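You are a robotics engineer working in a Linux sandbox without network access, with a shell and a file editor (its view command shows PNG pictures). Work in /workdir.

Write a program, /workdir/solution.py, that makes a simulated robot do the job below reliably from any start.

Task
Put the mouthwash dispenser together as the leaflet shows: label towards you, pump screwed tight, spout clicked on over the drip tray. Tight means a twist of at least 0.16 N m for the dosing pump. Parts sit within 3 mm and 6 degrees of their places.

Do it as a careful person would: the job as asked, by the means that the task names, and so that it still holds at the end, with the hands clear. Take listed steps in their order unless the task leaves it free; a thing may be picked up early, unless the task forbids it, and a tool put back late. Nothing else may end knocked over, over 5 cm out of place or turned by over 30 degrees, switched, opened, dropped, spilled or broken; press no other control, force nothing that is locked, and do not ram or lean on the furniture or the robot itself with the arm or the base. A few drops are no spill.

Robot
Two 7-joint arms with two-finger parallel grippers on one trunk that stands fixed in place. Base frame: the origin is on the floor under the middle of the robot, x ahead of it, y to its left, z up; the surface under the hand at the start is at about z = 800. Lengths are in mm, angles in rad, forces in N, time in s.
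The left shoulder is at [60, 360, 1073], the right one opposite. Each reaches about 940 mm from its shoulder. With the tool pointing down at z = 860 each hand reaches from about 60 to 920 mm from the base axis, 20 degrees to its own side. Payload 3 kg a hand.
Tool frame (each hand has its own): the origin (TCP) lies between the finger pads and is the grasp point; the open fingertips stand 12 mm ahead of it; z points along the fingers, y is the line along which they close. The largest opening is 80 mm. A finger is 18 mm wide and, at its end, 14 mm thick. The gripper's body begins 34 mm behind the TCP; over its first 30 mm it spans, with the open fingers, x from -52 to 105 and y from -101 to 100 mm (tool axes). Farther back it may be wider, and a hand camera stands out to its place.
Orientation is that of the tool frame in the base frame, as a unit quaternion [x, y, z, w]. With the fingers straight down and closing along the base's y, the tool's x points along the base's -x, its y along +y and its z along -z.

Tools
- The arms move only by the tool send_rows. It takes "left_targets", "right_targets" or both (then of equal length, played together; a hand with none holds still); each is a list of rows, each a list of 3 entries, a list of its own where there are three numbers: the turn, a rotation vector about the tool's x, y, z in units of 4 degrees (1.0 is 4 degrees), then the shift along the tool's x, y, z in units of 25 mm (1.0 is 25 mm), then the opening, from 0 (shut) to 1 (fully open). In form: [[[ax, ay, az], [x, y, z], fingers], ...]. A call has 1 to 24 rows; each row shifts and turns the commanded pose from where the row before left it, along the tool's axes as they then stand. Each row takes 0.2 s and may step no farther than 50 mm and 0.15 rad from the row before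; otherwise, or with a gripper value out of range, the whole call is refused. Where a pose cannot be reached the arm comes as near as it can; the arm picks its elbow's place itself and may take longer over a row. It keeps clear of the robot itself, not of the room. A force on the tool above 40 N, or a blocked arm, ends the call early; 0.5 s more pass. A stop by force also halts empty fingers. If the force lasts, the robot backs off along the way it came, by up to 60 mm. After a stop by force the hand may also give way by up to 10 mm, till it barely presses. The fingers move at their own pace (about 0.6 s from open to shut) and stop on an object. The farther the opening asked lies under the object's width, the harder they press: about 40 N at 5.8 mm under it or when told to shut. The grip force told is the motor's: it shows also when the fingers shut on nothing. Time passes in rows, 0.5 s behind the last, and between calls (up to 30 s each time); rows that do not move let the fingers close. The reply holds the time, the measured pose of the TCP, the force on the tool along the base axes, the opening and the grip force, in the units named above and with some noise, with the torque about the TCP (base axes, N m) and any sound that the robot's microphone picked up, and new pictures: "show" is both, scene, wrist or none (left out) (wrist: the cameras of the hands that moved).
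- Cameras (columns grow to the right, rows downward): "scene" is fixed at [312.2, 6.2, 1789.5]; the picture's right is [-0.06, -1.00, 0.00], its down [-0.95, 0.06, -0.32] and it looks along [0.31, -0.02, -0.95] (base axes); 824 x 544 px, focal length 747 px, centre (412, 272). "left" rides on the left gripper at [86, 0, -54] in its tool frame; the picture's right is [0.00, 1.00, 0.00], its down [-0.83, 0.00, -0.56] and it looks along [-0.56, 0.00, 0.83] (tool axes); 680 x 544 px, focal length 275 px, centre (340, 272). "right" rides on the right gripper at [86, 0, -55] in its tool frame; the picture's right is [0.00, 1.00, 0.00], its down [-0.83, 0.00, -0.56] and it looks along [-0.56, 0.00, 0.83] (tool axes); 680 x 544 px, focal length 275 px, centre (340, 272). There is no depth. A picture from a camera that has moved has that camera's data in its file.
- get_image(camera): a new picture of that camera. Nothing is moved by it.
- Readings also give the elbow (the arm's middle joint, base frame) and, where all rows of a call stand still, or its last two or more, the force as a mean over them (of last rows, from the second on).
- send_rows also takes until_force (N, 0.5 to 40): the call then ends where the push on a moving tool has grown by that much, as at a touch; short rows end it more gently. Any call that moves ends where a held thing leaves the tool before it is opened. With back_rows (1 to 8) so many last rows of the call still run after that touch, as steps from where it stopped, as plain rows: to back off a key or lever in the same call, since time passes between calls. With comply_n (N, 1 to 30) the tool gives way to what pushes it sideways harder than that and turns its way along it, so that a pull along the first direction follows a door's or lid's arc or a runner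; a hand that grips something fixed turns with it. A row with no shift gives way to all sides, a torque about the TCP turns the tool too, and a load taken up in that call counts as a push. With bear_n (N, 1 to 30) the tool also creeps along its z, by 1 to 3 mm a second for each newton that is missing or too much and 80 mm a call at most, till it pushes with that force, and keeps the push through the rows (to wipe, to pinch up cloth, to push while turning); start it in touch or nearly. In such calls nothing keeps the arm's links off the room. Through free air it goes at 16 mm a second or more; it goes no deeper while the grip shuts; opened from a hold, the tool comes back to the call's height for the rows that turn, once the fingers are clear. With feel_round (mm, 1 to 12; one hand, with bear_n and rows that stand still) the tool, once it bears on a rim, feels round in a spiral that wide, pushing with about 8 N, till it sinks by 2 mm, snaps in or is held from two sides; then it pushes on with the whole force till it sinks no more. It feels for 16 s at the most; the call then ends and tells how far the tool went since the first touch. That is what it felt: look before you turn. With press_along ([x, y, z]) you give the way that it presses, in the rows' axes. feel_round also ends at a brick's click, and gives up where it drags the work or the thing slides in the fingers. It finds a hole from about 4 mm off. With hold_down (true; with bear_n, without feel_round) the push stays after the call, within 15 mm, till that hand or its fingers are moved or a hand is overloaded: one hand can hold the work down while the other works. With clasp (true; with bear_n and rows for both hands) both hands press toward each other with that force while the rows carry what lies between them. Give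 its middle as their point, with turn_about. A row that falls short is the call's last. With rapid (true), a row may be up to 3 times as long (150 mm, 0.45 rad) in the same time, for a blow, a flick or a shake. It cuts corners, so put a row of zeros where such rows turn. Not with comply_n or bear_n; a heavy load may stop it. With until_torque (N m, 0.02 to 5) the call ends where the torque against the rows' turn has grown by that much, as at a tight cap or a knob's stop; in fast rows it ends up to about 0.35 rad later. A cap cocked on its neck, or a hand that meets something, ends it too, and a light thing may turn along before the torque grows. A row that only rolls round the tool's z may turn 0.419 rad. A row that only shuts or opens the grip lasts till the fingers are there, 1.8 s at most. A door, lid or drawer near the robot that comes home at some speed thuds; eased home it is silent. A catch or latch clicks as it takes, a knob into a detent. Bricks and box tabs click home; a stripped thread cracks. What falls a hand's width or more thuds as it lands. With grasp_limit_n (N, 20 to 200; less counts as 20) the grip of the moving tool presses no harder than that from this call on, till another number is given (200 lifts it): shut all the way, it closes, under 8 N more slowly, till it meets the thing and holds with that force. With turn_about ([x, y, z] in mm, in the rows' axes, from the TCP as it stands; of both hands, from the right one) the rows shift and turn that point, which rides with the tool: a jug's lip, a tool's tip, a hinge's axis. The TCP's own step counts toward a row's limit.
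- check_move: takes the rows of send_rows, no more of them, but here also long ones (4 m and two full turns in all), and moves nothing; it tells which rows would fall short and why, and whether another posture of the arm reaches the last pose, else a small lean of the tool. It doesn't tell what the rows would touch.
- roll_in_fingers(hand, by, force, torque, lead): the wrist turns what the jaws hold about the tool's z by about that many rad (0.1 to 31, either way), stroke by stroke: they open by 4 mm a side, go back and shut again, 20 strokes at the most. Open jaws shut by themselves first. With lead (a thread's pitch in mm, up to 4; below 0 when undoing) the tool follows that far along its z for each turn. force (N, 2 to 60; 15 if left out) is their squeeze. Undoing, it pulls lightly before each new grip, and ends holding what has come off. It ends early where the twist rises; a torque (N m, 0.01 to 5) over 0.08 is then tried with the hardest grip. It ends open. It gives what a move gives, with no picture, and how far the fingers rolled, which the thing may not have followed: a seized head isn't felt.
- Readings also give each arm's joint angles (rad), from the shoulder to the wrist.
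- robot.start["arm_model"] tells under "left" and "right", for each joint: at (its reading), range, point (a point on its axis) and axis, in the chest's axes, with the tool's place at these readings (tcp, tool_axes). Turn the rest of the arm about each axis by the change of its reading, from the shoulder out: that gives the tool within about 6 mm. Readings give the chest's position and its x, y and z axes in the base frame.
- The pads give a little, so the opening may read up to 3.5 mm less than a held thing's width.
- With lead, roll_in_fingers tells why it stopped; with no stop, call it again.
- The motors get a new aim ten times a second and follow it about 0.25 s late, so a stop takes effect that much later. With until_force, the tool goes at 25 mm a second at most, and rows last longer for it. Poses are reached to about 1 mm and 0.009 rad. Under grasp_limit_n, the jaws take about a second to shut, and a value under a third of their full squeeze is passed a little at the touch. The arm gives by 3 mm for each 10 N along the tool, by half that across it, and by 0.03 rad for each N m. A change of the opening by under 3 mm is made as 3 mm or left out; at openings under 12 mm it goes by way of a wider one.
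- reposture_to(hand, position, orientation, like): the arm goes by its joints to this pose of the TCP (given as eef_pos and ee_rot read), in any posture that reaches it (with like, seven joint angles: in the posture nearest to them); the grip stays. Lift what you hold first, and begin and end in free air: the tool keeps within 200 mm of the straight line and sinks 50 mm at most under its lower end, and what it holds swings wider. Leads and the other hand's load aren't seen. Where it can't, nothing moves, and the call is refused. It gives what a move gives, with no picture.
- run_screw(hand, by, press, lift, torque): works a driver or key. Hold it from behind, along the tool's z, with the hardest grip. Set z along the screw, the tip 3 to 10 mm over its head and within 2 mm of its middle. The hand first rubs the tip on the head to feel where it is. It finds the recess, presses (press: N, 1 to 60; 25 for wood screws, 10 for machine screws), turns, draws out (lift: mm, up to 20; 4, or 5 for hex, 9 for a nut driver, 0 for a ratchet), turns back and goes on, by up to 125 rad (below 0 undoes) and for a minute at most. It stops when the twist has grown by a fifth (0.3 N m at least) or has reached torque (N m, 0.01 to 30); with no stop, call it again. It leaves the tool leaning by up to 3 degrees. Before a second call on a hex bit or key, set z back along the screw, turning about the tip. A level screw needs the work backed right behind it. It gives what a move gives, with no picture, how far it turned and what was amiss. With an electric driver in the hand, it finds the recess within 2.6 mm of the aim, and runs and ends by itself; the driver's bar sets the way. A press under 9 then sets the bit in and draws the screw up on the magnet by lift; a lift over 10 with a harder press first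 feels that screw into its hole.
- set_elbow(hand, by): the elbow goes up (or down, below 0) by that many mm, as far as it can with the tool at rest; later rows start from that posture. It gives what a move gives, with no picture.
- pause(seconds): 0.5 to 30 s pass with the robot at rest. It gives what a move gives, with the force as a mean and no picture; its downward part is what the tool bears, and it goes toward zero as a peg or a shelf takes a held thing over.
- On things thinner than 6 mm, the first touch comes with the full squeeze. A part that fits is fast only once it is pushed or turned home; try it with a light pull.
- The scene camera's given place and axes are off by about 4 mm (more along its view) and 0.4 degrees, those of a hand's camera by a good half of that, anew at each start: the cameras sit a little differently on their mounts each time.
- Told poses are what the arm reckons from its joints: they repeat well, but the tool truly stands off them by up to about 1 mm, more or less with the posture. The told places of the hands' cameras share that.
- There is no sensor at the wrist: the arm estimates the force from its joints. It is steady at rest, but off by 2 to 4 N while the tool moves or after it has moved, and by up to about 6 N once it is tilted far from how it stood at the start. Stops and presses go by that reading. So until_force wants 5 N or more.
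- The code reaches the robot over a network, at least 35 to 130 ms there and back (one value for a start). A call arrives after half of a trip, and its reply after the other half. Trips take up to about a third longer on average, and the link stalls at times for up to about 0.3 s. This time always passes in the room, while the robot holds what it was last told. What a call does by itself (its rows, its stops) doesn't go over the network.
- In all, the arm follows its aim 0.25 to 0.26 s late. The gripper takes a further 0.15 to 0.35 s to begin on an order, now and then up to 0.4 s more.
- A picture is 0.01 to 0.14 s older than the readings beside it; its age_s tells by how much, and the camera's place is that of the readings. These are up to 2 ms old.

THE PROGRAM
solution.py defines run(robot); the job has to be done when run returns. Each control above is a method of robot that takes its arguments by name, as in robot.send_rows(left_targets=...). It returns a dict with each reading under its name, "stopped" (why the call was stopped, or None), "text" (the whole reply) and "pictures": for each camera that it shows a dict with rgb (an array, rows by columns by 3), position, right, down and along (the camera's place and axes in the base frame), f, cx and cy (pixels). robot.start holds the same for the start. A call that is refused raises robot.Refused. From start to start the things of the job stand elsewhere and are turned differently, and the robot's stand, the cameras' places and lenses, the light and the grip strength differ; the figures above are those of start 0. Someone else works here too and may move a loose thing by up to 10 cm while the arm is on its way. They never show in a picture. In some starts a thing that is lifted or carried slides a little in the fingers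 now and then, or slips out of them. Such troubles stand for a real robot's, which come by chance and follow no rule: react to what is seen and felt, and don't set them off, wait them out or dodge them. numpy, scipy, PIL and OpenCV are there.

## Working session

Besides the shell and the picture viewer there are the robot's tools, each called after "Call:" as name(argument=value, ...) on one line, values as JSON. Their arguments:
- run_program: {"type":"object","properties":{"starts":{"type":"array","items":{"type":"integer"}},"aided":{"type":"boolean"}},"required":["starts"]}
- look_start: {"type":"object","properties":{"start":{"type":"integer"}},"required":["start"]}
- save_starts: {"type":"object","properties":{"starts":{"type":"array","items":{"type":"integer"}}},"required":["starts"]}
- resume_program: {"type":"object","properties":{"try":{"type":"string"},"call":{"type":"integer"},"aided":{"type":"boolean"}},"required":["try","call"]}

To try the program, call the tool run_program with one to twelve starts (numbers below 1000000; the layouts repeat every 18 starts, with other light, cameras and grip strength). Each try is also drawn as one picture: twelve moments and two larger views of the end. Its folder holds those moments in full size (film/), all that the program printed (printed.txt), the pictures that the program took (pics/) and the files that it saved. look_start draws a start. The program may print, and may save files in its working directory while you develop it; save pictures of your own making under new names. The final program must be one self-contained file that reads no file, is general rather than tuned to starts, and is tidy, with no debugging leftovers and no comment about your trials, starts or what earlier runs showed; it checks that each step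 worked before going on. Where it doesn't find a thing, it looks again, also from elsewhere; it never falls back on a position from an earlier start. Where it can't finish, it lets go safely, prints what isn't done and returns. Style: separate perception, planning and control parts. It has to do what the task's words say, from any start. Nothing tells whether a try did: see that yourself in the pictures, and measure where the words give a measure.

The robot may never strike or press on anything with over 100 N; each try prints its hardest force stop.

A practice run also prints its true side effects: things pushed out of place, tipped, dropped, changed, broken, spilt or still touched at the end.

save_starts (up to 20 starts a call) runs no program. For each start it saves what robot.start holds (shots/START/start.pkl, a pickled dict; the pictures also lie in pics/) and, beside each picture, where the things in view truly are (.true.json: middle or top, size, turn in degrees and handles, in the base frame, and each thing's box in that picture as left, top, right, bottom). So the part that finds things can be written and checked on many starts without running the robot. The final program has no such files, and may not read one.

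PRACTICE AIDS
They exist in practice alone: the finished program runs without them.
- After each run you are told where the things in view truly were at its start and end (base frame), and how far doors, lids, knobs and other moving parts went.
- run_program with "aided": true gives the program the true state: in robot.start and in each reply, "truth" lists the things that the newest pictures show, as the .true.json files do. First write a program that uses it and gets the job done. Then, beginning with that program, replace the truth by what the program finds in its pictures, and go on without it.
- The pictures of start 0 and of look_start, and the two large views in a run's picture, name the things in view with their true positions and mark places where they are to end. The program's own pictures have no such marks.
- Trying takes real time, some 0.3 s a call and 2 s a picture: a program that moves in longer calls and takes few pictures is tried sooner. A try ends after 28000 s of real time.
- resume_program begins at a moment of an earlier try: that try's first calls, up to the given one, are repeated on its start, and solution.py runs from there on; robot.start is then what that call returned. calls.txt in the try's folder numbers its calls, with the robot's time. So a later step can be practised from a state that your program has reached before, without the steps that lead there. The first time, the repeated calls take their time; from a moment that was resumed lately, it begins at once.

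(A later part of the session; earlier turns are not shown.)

```bash
cd /workdir; cat src/g_task.py
```

```text
# ======================================================================================
# The job
# ======================================================================================

SCREW_TORQUE = 0.3        # N m; well over what counts as tight, and well under what turns the stand
CLICK_FORCE = 34.0        # N at the most
EMPTY = 0.8               # mm; jaws that read less hold nothing
MOST_STEPS, MOST_SETBACKS = 120, 30

# Heights over its seat at which a part halts to be lined up; the first is clear of the seat's rim.
HALTS = {TRAY: (17,), GRATE: (16,), BOTTLE: (39,), PUMP: (110, 46), SPOUT: (20,)}

# Looks at the work area by the left hand, mirrored for the right: target on the board, distance, yaw, lean.
SURVEY = [((0, 170), 270, 0, 10), ((0, 110), 270, 80, 20), ((-40, 20), 230, -20, -25), ((0, 150), 260, -85, 0)]


@dataclass
class Load:
    kind: Kind
    hand: Hand
    in_jaws: np.ndarray   # the thing's pose in the tool frame

    @property
    def pose(self):
        return self.hand.tool @ self.in_jaws

    @property
    def hold(self):
        grip = Grip(inverse(self.in_jaws), self.hand.width)
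        return Hold(self.hand.arm, grip, grip.tool, grip.opening, 0)

    def tool_for(self, T):
        return T @ inverse(self.in_jaws)


class Job:
    def __init__(self, robot):
        self.hands = [Hand(robot, name) for name in ("left", "right")]
        self.arms = [hand.arm for hand in self.hands]
        self.scene = Scene()
        self.load = None
        self.surveyed = self.tight = self.clicked = self.inspected = False
        self.failed = []      # tool poses that didn't work out

    def hand_of(self, arm):
        return self.hands[self.arms.index(arm)]

    def holds_load(self, hand):
        return self.load is not None and self.load.hand is hand

    # ---- moving and looking ----

    def obstacles(self):
        """The known things, and while the tall bottle is missing, all the room where it may stand."""
        obstacles = self.scene.obstacles()
        if BOTTLE in self.scene.missing:
            obstacles += Boxes.spanning(((*-WORK_AREA, 0), (*WORK_AREA, 125))).at(self.scene.board)
        return obstacles

    def boxes(self, hand):
        return hand.boxes + self.load.kind.boxes.at(self.load.in_jaws) if self.holds_load(hand) else hand.boxes

    def travel(self, hand, goal, onward=()):
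        """Takes a hand to a pose on a clear way, if it can get there and on to the further poses."""
        other = self.hands[hand is self.hands[0]]
        if goal is not hand.arm.home and not self.holds_load(other):
            self.park(other)
        obstacles = self.obstacles() + self.boxes(other).at(other.tool)
        self.failed.append([*onward, goal][0])
        for legs in routes(hand.arm, hand.tool, hand.reading("joint angles")[6], goal, self.boxes(hand), obstacles)[:3]:
            path = hand.path(legs) or [goal]
            if hand.reaches([*path, *onward]):
                hand.follow(path)
                self.failed.pop()
                return True
        return False

    def park(self, hand):
        if apart(hand.tool, hand.arm.home)[0] > 20 and not self.travel(hand, hand.arm.home):
            raise Setback(f"the {hand.name} hand has no clear way back")

    def look(self, hand):
        view, load = hand.look(), self.load
        if load:
            self.check_grip()
            in_jaws = self.scene.in_jaws(load.kind, load.in_jaws, view)
            if in_jaws is None:
                self.put_aside()
                raise Setback(f"the {load.kind.name} couldn't be made out in the jaws")
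            load.in_jaws = in_jaws
            view.covers.append((load.kind.shape, view.tool @ in_jaws))
        self.scene.observe(view)
        return view

    def look_at(self, hands, target, distance, yaw, lean):
        """A view of the target from about this side, or None if no hand can get there."""
        for farther in (0, 50):
            options = [(cost + apart(hand.tool, T)[0] / 200, hand, T) for hand in hands for cost, T in
                       vantages(hand.arm, hand.lens.mount[:3, 3], target, distance + farther, yaw, lean, self.obstacles())]
            for _, hand, T in sorted(options, key=lambda option: option[0]):
                hand.jaws(FULL_OPENING)
                if self.travel(hand, T):
                    return self.look(hand)
        return None

    def look_round(self):
        views = []
        for hand in sorted(self.hands, key=lambda hand: -apart(hand.tool, hand.arm.home)[0]):
            for (x, y), distance, yaw, lean in SURVEY:
                target = carry(self.scene.board, (x, hand.arm.side * y, 20))
                views.append(self.look_at([hand], target, distance, hand.arm.side * yaw * DEG, lean * DEG))
        return [view for view in views if view]

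    def look_closely(self, target):
        """Views of a spot from three sides."""
        views = [self.look_at(self.hands, target, 200, yaw * DEG, lean * DEG)
                 for yaw, lean in ((80, 5), (0, -15), (-80, 5))]
        return [view for view in views if view]

    def survey(self):
        """Finds the board and the stand, and calibrates the cameras on them."""
        scene = self.scene
        if BOARD not in scene.poses and not scene.find_board([hand.view() for hand in self.hands]):
            for hand in self.hands:
                hand.move(shifted(hand.arm.home, (120, -hand.arm.side * 150, 60)), ROW_SHIFT)
            if not scene.find_board([hand.look() for hand in self.hands]):
                raise Setback("the work board is not in sight")
        views = self.look_round()
        self.locate(STAND)
        scene.calibrate(views)
        self.surveyed = True

    def locate(self, kind):
        """Makes sure that a thing's pose is known, looking again from other sides as need be."""
        scene, looked_at = self.scene, []
        for _ in range(4):
            if kind not in scene.missing or len(scene.missing[kind]) > 2 and scene.find(kind):
                return
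            place = carry(scene.poses[kind], kind.shape.middle) if kind in scene.poses else None
            if place is None or any(np.linalg.norm(place - other) < 40 for other in looked_at):
                self.look_round()
            else:
                self.look_closely(place)
                looked_at.append(place)
        if not scene.find(kind):
            raise Setback(f"the {kind.name} is not in sight")

    def find_label(self):
        """Looks at the bottle's sides, the least seen first, till it is clear where the label is."""
        scene, start = self.scene, self.scene.poses[BOTTLE]
        for k in np.argsort(scene.faces[:, 1]):
            T = start @ upright((0, 0, 0), k * np.pi / 2)
            if scene.knows(BOTTLE) and not scene.knows_label() and T[2, 0] < 0.6:
                self.look_at(self.hands, carry(T, LABEL.mean(0)), 200, np.arctan2(T[1, 0], T[0, 0]), -25 * DEG)

    # ---- taking and carrying ----

    def misgiving(self, tool):
        """An extra cost for tool poses like those that didn't work out."""
        return sum(6 for other in self.failed if apart(tool, other)[0] < 12 and apart(tool, other)[1] < 9 * DEG)

    def plan(self, kind, holds):
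        scene = self.scene
        options = transfers(kind, holds, scene.seats(kind), lambda rests: scene.spare_places(kind, rests),
                            self.arms, scene.obstacles(kind))
        return sorted(options, key=lambda option: option.cost + self.misgiving(
            option.taker.tool if option.taker else option.goal @ option.hold.grip.tool))

    def holds_on(self, kind):
        T = self.scene.poses[kind]
        holds = holds_on(kind, T, self.arms, self.scene.obstacles(kind))
        for hold in holds:
            hold.cost += self.misgiving(T @ hold.tool)
        return sorted(holds, key=lambda hold: hold.cost)

    def take(self, kind):
        self.grasp(kind, list(dict.fromkeys(option.hold for option in self.plan(kind, self.holds_on(kind)))))
        self.lift()

    def grasp(self, kind, holds):
        """Shuts the jaws on a thing with the first of these holds that a hand can get to."""
        scene, planned_for = self.scene, self.scene.poses[kind]
        for hold in holds[:6]:
            hand, tool = self.hand_of(hold.arm), planned_for @ hold.tool
            hand.opening = hold.opening
            if self.travel(hand, drawn_back(tool, 70), [tool]):
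                break
        else:
            scene.lose(kind)
            raise Setback(f"no hand can get at the {kind.name}")
        for back in (30, 0):
            self.look(hand)
            distance, angle = apart(scene.poses[kind] @ hold.tool, tool)
            if kind in scene.missing or distance > 8 or angle > 12 * DEG:
                raise Setback(f"the {kind.name} is not where it was")
            if back:
                hand.move(drawn_back(scene.poses[kind] @ hold.tool, back))
        if not self.close_on(hand, scene.poses[kind] @ hold.tool, hold):
            self.failed.append(tool)
            scene.lose(kind)
            raise Setback(f"the jaws missed the {kind.name}")
        self.load = Load(kind, hand, inverse(hold.grip.tool))
        del scene.poses[kind]

    def close_on(self, hand, tool, hold):
        """Brings the open jaws to a pose and shuts them; if that fails, backs off again. Tells whether they hold."""
        hand.settle(drawn_back(tool, 30))
        if not hand.feel(tool, 5.0, TOUCH + 2) or apart(hand.tool, tool)[0] < 3:
            hand.jaws(0)
            if max(hold.grip.width - 4, EMPTY) < hand.width < hold.grip.width + 3:
                return True
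        self.let_go(hand, hold.opening)
        return False

    def lift(self):
        """Raises the load clear of where it lay, straight up or back along the fingers, whichever has more room."""
        load, start = self.load, self.load.hand.tool
        boxes, obstacles = self.boxes(load.hand), self.obstacles()
        height = HALTS[load.kind][0] if self.scene.off_seat(load.kind, load.pose)[0] < 8 else 18
        ends = [shifted(start, Z * height), drawn_back(start, height / max(-start[2, 2], 0.5))]
        load.hand.move(max(ends, key=lambda end: boxes.at(sweep(start, end, shift=3)).gap(obstacles).sum()), 8.0)

    def check_grip(self):
        """Notices if the load has slipped, and whether the jaws have caught it again."""
        load, hand = self.load, self.load.hand
        if not hand.emptied and hand.width >= EMPTY:
            return
        hand.jaws(0)
        hand.send([hand.tool] * 3)
        if hand.width >= EMPTY:
            raise Setback(f"the {load.kind.name} slid in the jaws")
        self.give_up_load()
        hand.move(drawn_back(hand.tool, 40))
        raise Setback(f"the {load.kind.name} slipped out of the jaws")

    def give_up_load(self):
        """Counts the load as missing, somewhere under where it was held."""
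        load, self.load = self.load, None
        self.scene.put(load.kind, self.scene.dropped(load.kind, load.pose))
        self.scene.lose(load.kind)

    def let_go(self, hand, opening):
        hand.jaws(opening)
        hand.move(drawn_back(hand.tool, 60))

    def put_aside(self):
        """Lays the load down, on a free spot if there is a way to one, and lets go of it."""
        load, hand, scene = self.load, self.load.hand, self.scene
        self.check_grip()
        hand.send(hand.path([(shifted(hand.tool, Z * 40), None)], 10.0))
        rots = [load.pose[:3, :3], turn_between(hand.tool[:3, 2], -Z) @ load.pose[:3, :3]]
        places = [T for rot in rots for T in scene.spare_places(load.kind, [rot], [0])]
        for T, cost in zip(places, cost_table(hand.arm, places, [load.hold.grip], scene.obstacles())[:, 0]):
            if np.isfinite(cost) and self.travel(hand, shifted(load.tool_for(T), Z * 80)):
                break
        hand.feel(shifted(hand.tool, Z * (scene.floor(hand.tool[:3, 3]) + 10 - hand.tool[2, 3])), 5.0)
        self.give_up_load()
        self.let_go(hand, hand.width + JAW_ROOM)

    def deliver(self):
        """Takes the load to its seat, or first to a spare place or the other hand if it needs another grip."""
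        load, hand = self.load, self.load.hand
        self.check_grip()
        self.look(hand)
        for option in self.plan(load.kind, [load.hold])[:6]:
            if option.taker:
                if self.present(option.taker):
                    return self.hand_over(option.taker)
                continue
            tool = load.tool_for(option.goal)
            height = HALTS[load.kind][0] if option.seating else 14
            if self.travel(hand, shifted(tool, Z * height), [tool, drawn_back(tool, 60)]):
                return (self.seat if option.seating else self.set_down)(option.goal)
        self.put_aside()
        raise Setback(f"the {load.kind.name} couldn't be brought to its seat with that grip")

    def present(self, taker):
        """Holds the load out where the other hand can take it; tells whether there was a way."""
        load = self.load
        poses = meetings(load.hold, taker, carry(self.scene.board, MEETING_SPOTS), self.obstacles())
        return any(self.travel(load.hand, load.tool_for(T), [drawn_back(load.tool_for(T), 60)]) for T in poses[:4])

    def hand_over(self, taker):
        load, hand = self.load, self.hand_of(taker.arm)
        self.look(load.hand)
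        tool, hand.opening = load.pose @ taker.tool, taker.opening
        if not (self.travel(hand, drawn_back(tool, 70), [tool]) and self.close_on(hand, tool, taker)):
            self.failed.append(taker.tool)
            raise Setback(f"the {hand.name} hand couldn't take the {load.kind.name} over")
        self.load = Load(load.kind, hand, inverse(taker.tool))
        self.let_go(load.hand, load.hand.width + JAW_ROOM)

    def release(self):
        """Opens the jaws, backs off, and looks how the thing lies."""
        load, scene = self.load, self.scene
        self.check_grip()
        scene.put(load.kind, load.pose)
        self.load = None
        self.let_go(load.hand, load.hand.width + JAW_ROOM)
        self.look(load.hand)

    def set_down(self, goal):
        load = self.load
        self.look(load.hand)
        load.hand.move(shifted(load.tool_for(goal), Z * 12))
        load.hand.feel(shifted(load.tool_for(goal), -Z * 3))
        self.failed.append(load.tool_for(goal))
        self.release()

    # ---- putting together ----

    def line_up(self, goal, height):
        """Holds the load this high over where `goal()` says, looking till it is there."""
        hand = self.load.hand
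        for _ in range(4):
            self.look(hand)
            tool = shifted(self.load.tool_for(goal()), Z * height)
            distance, angle = apart(hand.tool, tool)
            if distance > 25 or angle > 20 * DEG:
                raise Setback(f"the {self.load.kind.name} is no longer lined up")
            hand.settle(tool)
            if distance < 1.2 and angle < 1.5 * DEG:
                break

    def seat(self, planned):
        load, hand, scene, kind = self.load, self.load.hand, self.scene, self.load.kind

        def goal():
            if not scene.can_seat(kind):
                self.put_aside()
                raise Setback("the dispenser is not where it was")
            seat = min(scene.seats(kind), key=lambda seat: apart(seat, planned)[1])
            return seat if kind.symmetry else pose(seat[:3, 3], turn_between(load.pose[:3, 2], Z) @ load.pose[:3, :3])

        for height in HALTS[kind]:
            if height < HALTS[kind][0] and hand.feel(shifted(load.tool_for(goal()), Z * height), 5.0):
                break
            self.line_up(goal, height)
        else:
            hand.feel(shifted(load.tool_for(goal()), -Z * 2.5), 3.0)
        self.check_grip()
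        if scene.off_seat(kind, load.pose)[1] > SEATED_WITHIN[kind]:
            hand.feel_round(4)
            hand.feel(shifted(hand.tool, -Z * (scene.off_seat(kind, load.pose)[1] + 2.5)), 3.0)
            self.check_grip()
        if scene.off_seat(kind, load.pose)[1] > SEATED_WITHIN[kind]:
            hand.move(shifted(hand.tool, Z * (goal()[2, 3] + HALTS[kind][0] - load.pose[2, 3])), 8.0)
            raise Setback(f"the {kind.name} didn't go in")
        if kind is SPOUT:
            self.clicked = hand.press(CLICK_FORCE)
        self.release()
        if not self.review(kind):
            raise Setback(f"the {kind.name} doesn't sit right")

    def review(self, kind):
        """Counts a part as seated if it is seen to be; tells whether it is."""
        scene = self.scene
        if kind not in (*scene.seated, *scene.missing) and scene.can_seat(kind):
            if kind is PUMP and self.tight:
                scene.accept(PUMP, THREAD_LENGTH)
            elif scene.sits(kind, scene.poses[kind]) and (kind is not SPOUT or self.clicked) and (
                    kind is not BOTTLE or scene.knows_label()):
                scene.accept(kind, max(-scene.off_seat(kind, scene.poses[kind])[1], 0) * (kind is PUMP))
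        return kind in scene.seated

    def tighten(self):
        """Screws the pump down from above till the twist has risen, and checks that it has sunk."""
        scene = self.scene
        grips = [Grip(pointing_down((0, 0, 99), a * DEG), 37.5) for a in range(0, 360, 15)]
        planned_for = upright(scene.poses[PUMP][:3, 3])
        options = [(cost + abs(arm.solve((planned_for @ grip.tool)[None])[0][0, 6] - arm.limits[6].mean())
                    + self.misgiving(planned_for @ grip.tool), arm, grip) for arm in self.arms
                   for grip, cost in zip(grips, cost_table(arm, [planned_for], grips, scene.obstacles(PUMP))[0])
                   if np.isfinite(cost)]
        for _, arm, grip in sorted(options, key=lambda option: option[0])[:6]:
            hand, tool = self.hand_of(arm), planned_for @ grip.tool
            hand.opening = grip.opening
            if self.travel(hand, drawn_back(tool, 50), [tool]):
                break
        else:
            raise Setback("no hand can get at the pump's collar")
        self.look(hand)
        tool = upright(carry(scene.poses[PUMP], (0, 0, 96.5)) - Z * 96.5) @ grip.tool
        if PUMP in scene.missing or apart(tool, hand.tool)[0] > 58:
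            raise Setback("the dispenser is not where it was")
        hand.settle(drawn_back(tool, 32))
        if hand.feel(tool, 5.0, TOUCH + 2):
            hand.move(drawn_back(tool, 50))
            scene.lose(PUMP)
            raise Setback("the fingers touched the pump on their way to its collar")
        risen = hand.screw(2.6, SCREW_TORQUE) or hand.screw(1, SCREW_TORQUE)
        scene.put(PUMP, shifted(scene.poses[PUMP], Z * (hand.tool[2, 3] - tool[2, 3])))
        del scene.seated[PUMP]
        self.let_go(hand, grip.opening)
        self.look(hand)
        self.locate(PUMP)
        self.tight = risen and scene.off_seat(PUMP, scene.poses[PUMP])[1] < -0.55 * THREAD_LENGTH
        if not self.tight:
            raise Setback("the pump is not screwed down yet")

    def click(self):
        """Takes the spout where it sits on the pump, turns it over the tray and presses it home."""
        self.grasp(SPOUT, [hold for hold in self.holds_on(SPOUT) if hold.grip.seats(SPOUT)])
        load = self.load
        load.hand.move(load.tool_for(pose(load.pose[:3, 3], self.scene.seats(SPOUT)[0][:3, :3])))
        self.clicked = self.clicked or load.hand.press(CLICK_FORCE)
        self.release()
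        if not self.review(SPOUT):
            raise Setback("the spout doesn't sit right")

    def inspect(self):
        """Looks at the finished dispenser from three sides."""
        self.scene.confirm(self.look_closely(carry(self.scene.poses[STAND], (0, 0, 80))))
        self.inspected = len(self.scene.seated) == len(PARTS)

    # ---- the whole ----

    def step(self):
        scene = self.scene
        if self.load:
            return self.deliver()
        if not self.surveyed:
            return self.survey()
        for kind in (STAND, BOTTLE, TRAY, GRATE, PUMP, SPOUT):
            self.locate(kind)
            self.review(kind)
        if scene.missing:
            return None
        kind = next((kind for kind in PARTS if kind not in scene.seated), None)
        if kind in (SPOUT, None) and not self.tight:
            return self.tighten()
        if kind is None:
            return self.inspect()
        if kind is BOTTLE and not scene.knows_label():
            self.find_label()
            if scene.missing or self.review(BOTTLE):
                return None
        if kind is SPOUT and (self.clicked or scene.sits(SPOUT, scene.poses[SPOUT])):
            return self.click()
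        return self.take(kind)

    def attempt(self, action, *arguments):
        """Does something; tells whether it went without a setback."""
        try:
            action(*arguments)
        except Setback as setback:
            print(f"Setback: {setback}.")
            return False
        return True

    def work(self):
        setbacks = 0
        for _ in range(MOST_STEPS):
            if self.inspected or setbacks >= MOST_SETBACKS:
                break
            setbacks += not self.attempt(self.step)
        for _ in range(3):
            if self.load:
                self.attempt(self.put_aside)
        if BOARD in self.scene.poses:
            for hand in sorted(self.hands, key=lambda hand: -hand.tool[2, 3]):
                self.attempt(self.park, hand)

    def undone(self):
        steps = [f"the {kind.name} is not in its place" for kind in PARTS if kind not in self.scene.seated]
        return steps + ["the pump is not tight"] * (not self.tight) + ["the spout is not clicked on"] * (not self.clicked)


def run(robot):
    job = Job(robot)
    job.work()
    undone = job.undone()
    print("Not done: " + "; ".join(undone) + "." if undone else "The dispenser is put together.")
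```

```bash
cd /workdir; cat dev/hook.py; cat dev/build.sh; cat dev/ed.py; cat dev/d.py; cat dev/lib.py; cat dev/mkcases.py; cat dev/t_cases.py; cat dev/t_show.py
```

```text
# ---- development hook ----
import pickle as _pk, time as _tm, functools as _ft, builtins as _bi
np.set_printoptions(precision=1,suppress=True,linewidth=200)
_TN={'tray':'drip tray','grate':'drip grate','bottle':'square mouthwash bottle','pump':'dosing pump','spout':'pump spout','stand':'dispenser stand'}
_S=dict(n=0,job=None,clock=0,log=[],drop=None,dropped=[],t0=_tm.time())
_DROP=__DROP__
def _p(*a):
    with open('trace.txt','a') as f: _bi.print('%5.0f'%_S['clock'],*a,file=f)
def print(*a): _bi.print('%.0f'%_S['clock'],*a,flush=True); _p(*a)
def _wrap(cls,name,after=None,before=None):
    f=getattr(cls,name)
    def g(self,*a,**k):
        if before: before(self,*a,**k)
        r=f(self,*a,**k)
        if after: after(self,r,*a,**k)
        return r
    setattr(cls,name,g)
_send0=Hand.send
def _send(h,poses,**k):
    job=_S['job']
    if job and job.holds_load(h) and job.load.kind.name in _DROP and job.load.kind not in _S['dropped'] and not k and len(poses)>1:
        if _S['drop'] is None: _S['drop']=int(_S['rng'].integers(4,32))
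        if _S['drop']<len(poses):
            n=_S['drop']; rows=h.rows(poses[:n+3]); rows=rows+[[[0,0,0],[0,0,0],0]]*(n+3-len(rows))
            for r in rows[n:]: r[2]=min(1,(h.width+14)/80)
            rows+=[[[0,0,0],[0,0,0],rows[-1][2]]]*2
            cut=max(0,len(rows)-24)
            for part in (rows[:cut],rows[cut:]):
                if part: h.reply=h.robot.send_rows(**{h.name+'_targets':part})
            _S['dropped'].append(job.load.kind); _S['drop']=None; h.emptied=True
            print('INJECTED drop of',job.load.kind.name,'at',h.tool[:3,3]); return 'injected'
        _S['drop']-=len(poses)
    return _send0(h,poses,**k)
Hand.send=_send
def _sent(h,r,*a,**k):
    _S['clock']=h.reply['clock']
    if r or 'heard' in h.reply: _p('   stop:',(r or '').split(': ')[-1][:45],h.reply.get('heard',''),h.tool[:3,3],'F',h.reading('ft_force'),'w',h.width)
_wrap(Hand,'send',_sent)
_wrap(Hand,'screw',lambda h,r,*a:_p('   screw',r,h.reply['stopped'],h.reply.get('fingers rolled'),h.tool[:3,3],h.reply.get('heard','')))
_wrap(Hand,'jaws',lambda h,r,o:o<80 and _p('   jaws %.0f -> %.1f'%(o,h.width)))
_call0=Hand.call
def _call(h,c,**k):
    r=_call0(h,c,**k)
    if c=='check_move' and 'fall short' in r['text']: _p('   not reachable',h.name,r['text'][:230].replace('\n',' '))
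    return r
Hand.call=_call
def _tool(T): return '%s head %.0f lean %.0f'%(T[:3,3],heading(T)/DEG,np.arccos(min(1,-T[2,2]))/DEG)
_observe0=Scene.observe
def _log(job,hand):
    sc=job.scene; v=hand.view(); _S['n']+=1; poses={k:T for k,T in sc.poses.items() if k is not BOARD}
    if job.load: poses[job.load.kind]=v.tool@job.load.in_jaws
    truth={t['name']:t for t in hand.reply.get('truth') or []}; out=[]
    im=np.ascontiguousarray((255*(v.rgb[...,::-1]/255.)**.7).astype(np.uint8))
    for k,T in poses.items():
        cov=[(j.shape,U) for j,U in poses.items() if j is not k and j not in sc.missing]+[(HOLDER,sc.board)]
        for q in v.edges(k.shape,T,cov).pixels: cv2.circle(im,(int(q[0]*16),int(q[1]*16)),8,(255,0,255) if k in sc.missing else (0,0,255),-1,cv2.LINE_AA,4)
        if np.linalg.norm(carry(T,k.shape.middle)-v.camera[:3,3])<220:
            a=agreement(k,T,[v],cov); t=truth.get(_TN[k.name])
            if a is not None: out.append('%s%s %.2f%s'%(k.name,'?'*(k in sc.missing),a,' %s'%(carry(T,k.shape.middle)-t['centre']) if t and k not in sc.seated else ''))
    cv2.putText(im,str(_S['n']),(5,20),0,.7,(0,255,255),2); cv2.imwrite('dbg%03d.jpg'%_S['n'],im)
    _S['log'].append(dict(n=_S['n'],hand=hand.name,tcp=hand.reading('eef_pos'),width=hand.width,told=hand.lens.told,mount=hand.lens.mount,pic=hand.reply['pictures'][hand.name],poses={k.name:T for k,T in poses.items()},board=sc.board,truth=truth,load=job.load and job.load.kind.name,missing=[k.name for k in sc.missing],seated={k.name:T for k,T in sc.seated.items()}))
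    if out or STAND in sc.poses: _p('  look',_S['n'],hand.name[0],_tool(hand.tool),'|',', '.join(out))
_look0=Job.look
def _look(job,hand):
    try: return _look0(job,hand)
    finally:
        if hand.name in (hand.reply.get('pictures') or {}): _log(job,hand)
Job.look=_look
_aside0=Job.put_aside
def _aside(job):
    if job.load.hand.name in (job.load.hand.reply.get('pictures') or {}): _log(job,job.load.hand)
    _p('PUT ASIDE'); _aside0(job)
Job.put_aside=_aside
_wrap(Job,'take',None,lambda j,k:_p('TAKE',k.name))
_wrap(Job,'seat',None,lambda j,g:_p('SEAT',j.load.kind.name))
_wrap(Job,'set_down',None,lambda j,g:_p('SET DOWN',j.load.kind.name,g[:3,3]))
_wrap(Job,'hand_over',None,lambda j,t:print('HAND OVER',j.load.kind.name,_tool(j.load.hand.tool),_tool(j.load.pose@t.tool)))
for _n in ('tighten','click','inspect'): _wrap(Job,_n,None,lambda j,_n=_n:_p(_n.upper()))
_wrap(Scene,'find',lambda s,r,k:_p('  find',k.name,r,'%s tilt %.0f'%(carry(s.poses[k],k.shape.middle),tilt_of(s.poses[k])/DEG) if k in s.poses else '','%.0fs'%(_tm.process_time()-_S['t']),' '.join(_S['sg'])),lambda s,k:_S.update(t=_tm.process_time(),sg=[]))
_wrap(Scene,'sighting',lambda s,r,*a:_S['sg'].append('%.2f'%r.agreement))
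_wrap(Scene,'off_seat',lambda s,r,k,T:r[0]<8 and _S.get('os')!=(k,'%.1f'%r[1]) and (_S.update(os=(k,'%.1f'%r[1])),_p('   off seat %s %.1f %.1f %.1f'%(k.name,r[0],r[1],r[2]/DEG))))
_wrap(Job,'__init__',lambda j,r,robot:_S.update(job=j,rng=np.random.default_rng(int(np.asarray(robot.start['pictures']['left']['rgb']).sum()))))
_run0=run
def run(robot):
    try: _run0(robot)
    finally: _pk.dump(_S['log'],open('log.pkl','wb')); print('real %.0f s'%(_tm.time()-_S['t0']))
_plan0=Job.plan
def _plan(job,kind,holds):
    r=_plan0(job,kind,holds)
    _p('   plan',kind.name,len(holds),'holds;',', '.join('%s%s %.1f(%.1f w%.0f)'%(o.hold.arm.hand[0],'S' if o.seating else 'H' if o.taker else 'p',o.cost,o.hold.cost,o.hold.grip.width) for o in r[:4]))
    return r
Job.plan=_plan
_wrap(Hand,'feel_round',lambda h,r,w:_p('   feel_round',h.tool[:3,3]))
#!/bin/bash
cd /workdir; if [ "$1" = final ]; then cat src/*.py > solution.py; else cat src/*.py dev/hook.py | sed "s/__DROP__/'$1'/" > solution.py; fi; time python -c "import solution" && python -m pyflakes solution.py 2>/dev/null | head
def sub(f,a,b,n=1):
    f='/workdir/src/'+f if not f.startswith('/') else f
    s=open(f).read(); assert s.count(a)>=1,(f,a); open(f,'w').write(s.replace(a,b,n))
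def between(f,a,b,new):
    f='/workdir/src/'+f if not f.startswith('/') else f
    s=open(f).read(); i=s.index(a); j=s.index(b,i); open(f,'w').write(s[:i]+new+s[j:])
import sys,cv2,numpy as np,glob
run=sorted(glob.glob('/workdir/runs/*'+sys.argv[1]))[-1]; cols=int(sys.argv[2]); sc=float(sys.argv[3])
ims=[cv2.resize(cv2.imread(f'{run}/dbg{int(n):03d}.jpg')[:470],None,fx=sc,fy=sc,interpolation=cv2.INTER_AREA if sc<1 else cv2.INTER_CUBIC) for n in sys.argv[4:]]
while len(ims)%cols: ims.append(np.zeros_like(ims[0]))
cv2.imwrite('/workdir/v/a.png',np.vstack([np.hstack(ims[i:i+cols]) for i in range(0,len(ims),cols)]))
import sys,glob,pickle,time,os
sys.path.insert(0,'/workdir/dev')
for _f in sorted(glob.glob('/workdir/src/[a-z]_*.py')): exec(compile(open(_f).read(),_f,'exec'))
from mont import mont
np.set_printoptions(precision=1,suppress=True,linewidth=200)
LAY=pickle.load(open('/workdir/dev/layouts.pkl','rb'))
TN={'tray':'drip tray','grate':'drip grate','bottle':'square mouthwash bottle','pump':'dosing pump','spout':'pump spout','stand':'dispenser stand','board':'grey work board'}
def start_views(s):
    d=pickle.load(open(f'/workdir/shots/{s}/start.pkl','rb')); out=[]
    for h in ('left','right'):
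        tool=pose(d[h+'_eef_pos'],Rotation.from_quat(d[h+'_ee_rot']).as_matrix())
        out.append(View(d['pictures'][h],tool[:3,3],80,Lens(inverse(tool)@camera_pose(d['pictures'][h]))))
    return out
def draw(v,pairs,size=500,pad=15,covers=(),text='',full=False):
    uv=np.vstack([v.edges(sh,T,covers).pixels for sh,T in pairs]); H,W=v.rgb.shape[:2]
    if len(uv)==0 or full: lo,hi=np.array([0,0]),np.array([W,H])
    else: lo=np.clip(uv.min(0)-pad,0,(W-20,H-20)).astype(int); hi=np.clip(uv.max(0)+pad,lo+10,(W,H)).astype(int)
    scale=size/max(hi-lo)
    im=cv2.resize(np.ascontiguousarray(v.rgb[lo[1]:hi[1],lo[0]:hi[0],::-1]),None,fx=scale,fy=scale,interpolation=cv2.INTER_CUBIC)
    im=(255*(im/255.)**.7).astype(np.uint8).copy()
    for q in (uv-lo+.5)*scale-.5:
        cv2.circle(im,(int(q[0]*16),int(q[1]*16)),12,(0,0,255),-1,cv2.LINE_AA,4)
    cv2.putText(im,text,(3,14),0,.45,(0,255,255),1)
    return im
def load_survey(folder):
    log=pickle.load(open(folder+'/log.pkl','rb')); lenses={}; views=[]
    for e in log:
        lenses.setdefault(e['hand'],Lens(e['told']))
        views.append(View(e['pic'],e['tcp'],e['width'],lenses[e['hand']]))
    return views,lenses
SURVEYS=sorted(glob.glob('/workdir/runs/01[456]_start*'),key=lambda f:int(f.split('start')[1])%18)
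def err(kind,T,s):
    t=LAY[s%18][TN[kind.name]]; d=carry(T,kind.shape.middle)-t['centre']
    if kind is PUMP: yaw=np.arctan2(-T[1,2],-T[0,2])
    elif kind is SPOUT: yaw=np.arctan2(T[1,0],T[0,0])
    else: yaw=yaw_of(T)-np.pi/2
    return d,wrap(yaw/DEG-t['yaw'],90 if kind.symmetry==4 else 360),tilt_of(T)/DEG-t['tilt']
KINDS={k.name:k for k in (STAND,*PARTS)}
def load_log(folder):
    log=pickle.load(open(folder+'/log.pkl','rb'))
    for e in log:
        L=Lens(e['told']); L.mount=[x for x in log if x['hand']==e['hand']][-1]['mount']
        e['view']=View(e['pic'],e['tcp'],e['width'],L); e['P']={KINDS[n]:T for n,T in e['poses'].items()}
    return {e['n']:e for e in log}
def covers_of(e,k): return [(j.shape,U) for j,U in e['P'].items() if j is not k]+[(HOLDER,e['board'])]
def zoom(v,k,T,cov,size=640,H=560):
    ed=v.edges(k.shape,T,cov); m,s=v.match(ed,1.0); g=s*np.exp(-(m/1.3)**2)
    uv=ed.pixels; lo=np.maximum(uv.min(0)-10,0).astype(int); hi=np.minimum(uv.max(0)+10,v.size).astype(int); sc=min(size/(hi-lo)[0],H/(hi-lo)[1])
    im=cv2.resize(np.ascontiguousarray(v.rgb[lo[1]:hi[1],lo[0]:hi[0],::-1]),None,fx=sc,fy=sc,interpolation=cv2.INTER_CUBIC); im=(255*(im/255.)**.6).astype(np.uint8).copy()
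    for q,a in zip((uv-lo+.5)*sc-.5,g): cv2.circle(im,(int(q[0]*16),int(q[1]*16)),20,(0,int(255*a),255),-1,cv2.LINE_AA,4)
    c=np.zeros((H,size,3),np.uint8); c[:min(H,im.shape[0]),:min(size,im.shape[1])]=im[:H,:size]; return c
def sheet(ims,cols):
    ims=list(ims)
    while len(ims)%cols: ims.append(np.zeros_like(ims[0]))
    cv2.imwrite('/workdir/v/a.png',np.vstack([np.hstack(ims[i:i+cols]) for i in range(0,len(ims),cols)]))
def truth_pose(e,k):
    t=e['truth'][TN[k.name]]; T=e['P'][k]; return shifted(T,np.array(t['centre'])-carry(T,k.shape.middle))
from lib import *
cases=[]
for f in sorted(glob.glob('/workdir/runs/02[0-9]_start*')+glob.glob('/workdir/runs/03[0-9]_start*')):
    if not os.path.exists(f+'/log.pkl'): continue
    log=pickle.load(open(f+'/log.pkl','rb'))
    if not log or 'missing' not in log[0]: continue
    mount={e['hand']:e['mount'] for e in log}
    for k in PARTS:
        i=0; seen=False; last=None
        while i<len(log):
            e=log[i]
            if k.name not in e['missing']: seen=True; i+=1; continue
            j=i
            while j<len(log) and k.name in log[j]['missing']: j+=1
            if seen and j-i>=3:
                es=log[i:min(j,i+(4 if j-i==4 else 3))]; t=[x['truth'][TN[k.name]] for x in es if TN[k.name] in x['truth']]
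                if t and 'stand' not in es[-1]['missing'] and (last is None or np.linalg.norm(np.subtract(t[-1]['centre'],last))>3):
                    last=t[-1]['centre']
                    cases.append(dict(run=f.split('/')[-1],kind=k.name,truth=t[-1],n=[x['n'] for x in es],views=[dict(pic=x['pic'],tcp=x['tcp'],width=x['width'],told=x['told'],mount=mount[x['hand']]) for x in es],**{q:es[-1][q] for q in('poses','board','missing','seated')}))
            i=j
pickle.dump(cases,open('/workdir/dev/cases.pkl','wb')); print(len(cases))
from lib import *
from multiprocessing import Pool
CASES=pickle.load(open('/workdir/dev/cases.pkl','rb'))
def scene_of(c):
    sc=Scene(); sc.poses={KINDS[n]:T for n,T in c['poses'].items()}; sc.poses[BOARD]=c['board']; views=[]
    for v in c['views']:
        L=Lens(v['told']); L.mount=v['mount']; views.append(View(v['pic'],v['tcp'],v['width'],L))
    sc.missing={KINDS[n]:list(views) for n in c['missing']}; sc.seated={KINDS[n]:T for n,T in c['seated'].items()}
    return sc,KINDS[c['kind']],views
def one(i):
    c=CASES[i]; sc,k,views=scene_of(c); t0=time.process_time(); got=[]
    s0=sc.sighting
    def sg(*a,**kw): r=s0(*a,**kw); got.append(r); return r
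    sc.sighting=sg
    h=np.linalg.norm((carry(sc.poses[k],k.shape.middle)-c['truth']['centre'])[:2])
    ok=sc.find(k); d=np.linalg.norm(carry(sc.poses[k],k.shape.middle)-c['truth']['centre'])
    er=[np.linalg.norm(carry(g.pose,k.shape.middle)-c['truth']['centre']) for g in got]
    good=max([g.agreement for g,e in zip(got,er) if e<4],default=0); bad=max([g.agreement for g,e in zip(got,er) if e>=4],default=0)
    full=k.shape.lengths[k.shape.showing(k.shape.middle+k.rests[0].T@(60,40,200))].sum(); ex=' '.join('%s%.2f:%.2f'%('+' if e<4 else '-',g.agreement,g.weight/(g.agreement-DOUBTFUL)/full) for g,e in zip(got,er) if g.agreement>0.5)
    return '%2d %s %-6s %s z%.0f tilt %3.0f/%3.0f off %3.0f | %s %s err %.1f good %.2f bad %.2f n%d %.0fs %s'%(i,c['run'][-7:],k.name,c['n'][0],c['truth']['centre'][2],c['truth'].get('tilt',-1),tilt_of(sc.poses[k])/DEG,h,'found' if ok else 'NONE ','OK' if d<4 else 'WRONG',d,good,bad,len(got),time.process_time()-t0,ex)
if __name__=='__main__':
    idx=[int(a) for a in sys.argv[1:]] or range(len(CASES))
    with Pool(2) as p:
        for r in p.imap(one,idx): print(r,flush=True)
from t_cases import *
ims=[]
for i in sys.argv[1:]:
    c=CASES[int(i)]; sc,k,views=scene_of(c); print(c['truth'])
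    for v in views[-3:]:
        d=v.discounting(sc.covers(k)); p,z=v.project(np.array(c['truth']['centre'])); r=int(70*v.focal/z)
        im=(255*(v.rgb[...,::-1]/255.)**.7).astype(np.uint8); im[...,2]=np.where(d.heed<1,np.minimum(im[...,2].astype(int)+60,255),im[...,2])
        ims.append(cv2.resize(cv2.getRectSubPix(np.ascontiguousarray(im),(2*r,2*r),tuple(map(float,p))),(400,400),interpolation=cv2.INTER_CUBIC))
sheet(ims,3)
```

```bash
cd /workdir; for s in 73 74 78 81 82; do echo "== $s"; grep -n -i "setback" runs/022_start$s/trace.txt | cut -c1-160; done; ls runs/022_start73 | head -20
```

```text
== 73
20:  107 Setback: the left hand was stopped: injected.
22:  112 Setback: the tray slipped out of the jaws.
39:  162 Setback: the right hand was stopped: injected.
41:  166 Setback: the grate slipped out of the jaws.
51:  200 Setback: the grate is not where it was.
80:  295 Setback: the left hand was stopped: injected.
82:  300 Setback: the bottle slipped out of the jaws.
127:  449 Setback: the left hand was stopped: injected.
129:  454 Setback: the pump slipped out of the jaws.
150:  587 Setback: the left hand was stopped: injected.
152:  591 Setback: the spout slipped out of the jaws.
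182:  718 Setback: the spout couldn't be brought to its seat with that grip.
195:  789 Setback: the right hand was stopped: stopped in row 17 (right hand): the held thing left the tool; the commanded pose is now the measured one.
197:  793 Setback: the spout slipped out of the jaws.
== 74
26:  188 Setback: the left hand was stopped: injected.
28:  192 Setback: the tray slipped out of the jaws.
45:  240 Setback: the left hand was stopped: injected.
47:  244 Setback: the grate slipped out of the jaws.
87:  372 Setback: the right hand was stopped: injected.
89:  376 Setback: the pump slipped out of the jaws.
126:  599 Setback: the right hand was stopped: injected.
128:  603 Setback: the spout slipped out of the jaws.
150:  681 Setback: the spout doesn't sit right.
== 78
20:  106 Setback: the left hand was stopped: injected.
22:  110 Setback: the tray slipped out of the jaws.
38:  162 Setback: the right hand was stopped: injected.
40:  166 Setback: the grate slipped out of the jaws.
70:  254 Setback: the left hand was stopped: injected.
72:  257 Setback: the bottle slipped out of the jaws.
100:  338 Setback: the right hand was stopped: injected.
102:  343 Setback: the pump slipped out of the jaws.
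127:  370 Setback: no hand can get at the pump.
167:  398 Setback: no hand can get at the pump.
214:  450 Setback: no hand can get at the pump.
260:  502 Setback: no hand can get at the pump.
305:  555 Setback: no hand can get at the pump.
385:  802 Setback: the jaws missed the spout.
399:  872 Setback: the right hand was stopped: injected.
401:  876 Setback: the spout slipped out of the jaws.
419:  964 Setback: the spout couldn't be brought to its seat with that grip.
== 81
28:  197 Setback: the left hand was stopped: injected.
30:  201 Setback: the tray slipped out of the jaws.
47:  253 Setback: the left hand was stopped: injected.
49:  257 Setback: the grate slipped out of the jaws.
61:  300 Setback: the jaws missed the grate.
72:  349 Setback: the jaws missed the grate.
107:  468 Setback: the left hand was stopped: injected.
109:  472 Setback: the bottle slipped out of the jaws.
138:  602 Setback: the bottle couldn't be brought to its seat with that grip.
164:  679 Setback: the left hand was stopped: injected.
166:  684 Setback: the pump slipped out of the jaws.
218:  906 Setback: the left hand was stopped: injected.
220:  911 Setback: the spout slipped out of the jaws.
247: 1022 Setback: the spout couldn't be brought to its seat with that grip.
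== 82
25:  174 Setback: the left hand was stopped: stopped in row 9 (left hand): the held thing left the tool; the commanded pose is now the measured one.
27:  178 Setback: the tray slipped out of the jaws.
42:  224 Setback: the left hand was stopped: injected.
44:  228 Setback: the tray slipped out of the jaws.
73:  330 Setback: the right hand was stopped: injected.
75:  333 Setback: the grate slipped out of the jaws.
105:  427 Setback: the left hand fell short by 9 mm.
110:  434 Setback: the left hand was stopped: injected.
112:  438 Setback: the bottle slipped out of the jaws.
146:  568 Setback: the right hand was stopped: injected.
148:  573 Setback: the pump slipped out of the jaws.
165:  686 Setback: no hand can get at the pump.
173:  730 Setback: no hand can get at the pump.
181:  752 Setback: no hand can get at the pump.
189:  774 Setback: no hand can get at the pump.
197:  798 Setback: no hand can get at the pump.
205:  822 Setback: no hand can get at the pump.
213:  846 Setback: no hand can get at the pump.
221:  869 Setback: no hand can get at the pump.
229:  893 Setback: no hand can get at the pump.
237:  917 Setback: no hand can get at the pump.
245:  938 Setback: no hand can get at the pump.
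252:  960 Setback: no hand can get at the pump.
260:  981 Setback: no hand can get at the pump.
268: 1003 Setback: no hand can get at the pump.
275: 1025 Setback: no hand can get at the pump.
282: 1048 Setback: no hand can get at the pump.
290: 1070 Setback: no hand can get at the pump.
298: 1092 Setback: no hand can get at the pump.
306: 1114 Setback: no hand can get at the pump.
calls.txt
dbg001.jpg
dbg002.jpg
dbg003.jpg
dbg004.jpg
dbg005.jpg
dbg006.jpg
dbg007.jpg
dbg008.jpg
dbg009.jpg
dbg010.jpg
dbg011.jpg
dbg012.jpg
dbg013.jpg
dbg014.jpg
dbg015.jpg
dbg016.jpg
dbg017.jpg
dbg018.jpg
dbg019.jpg
```

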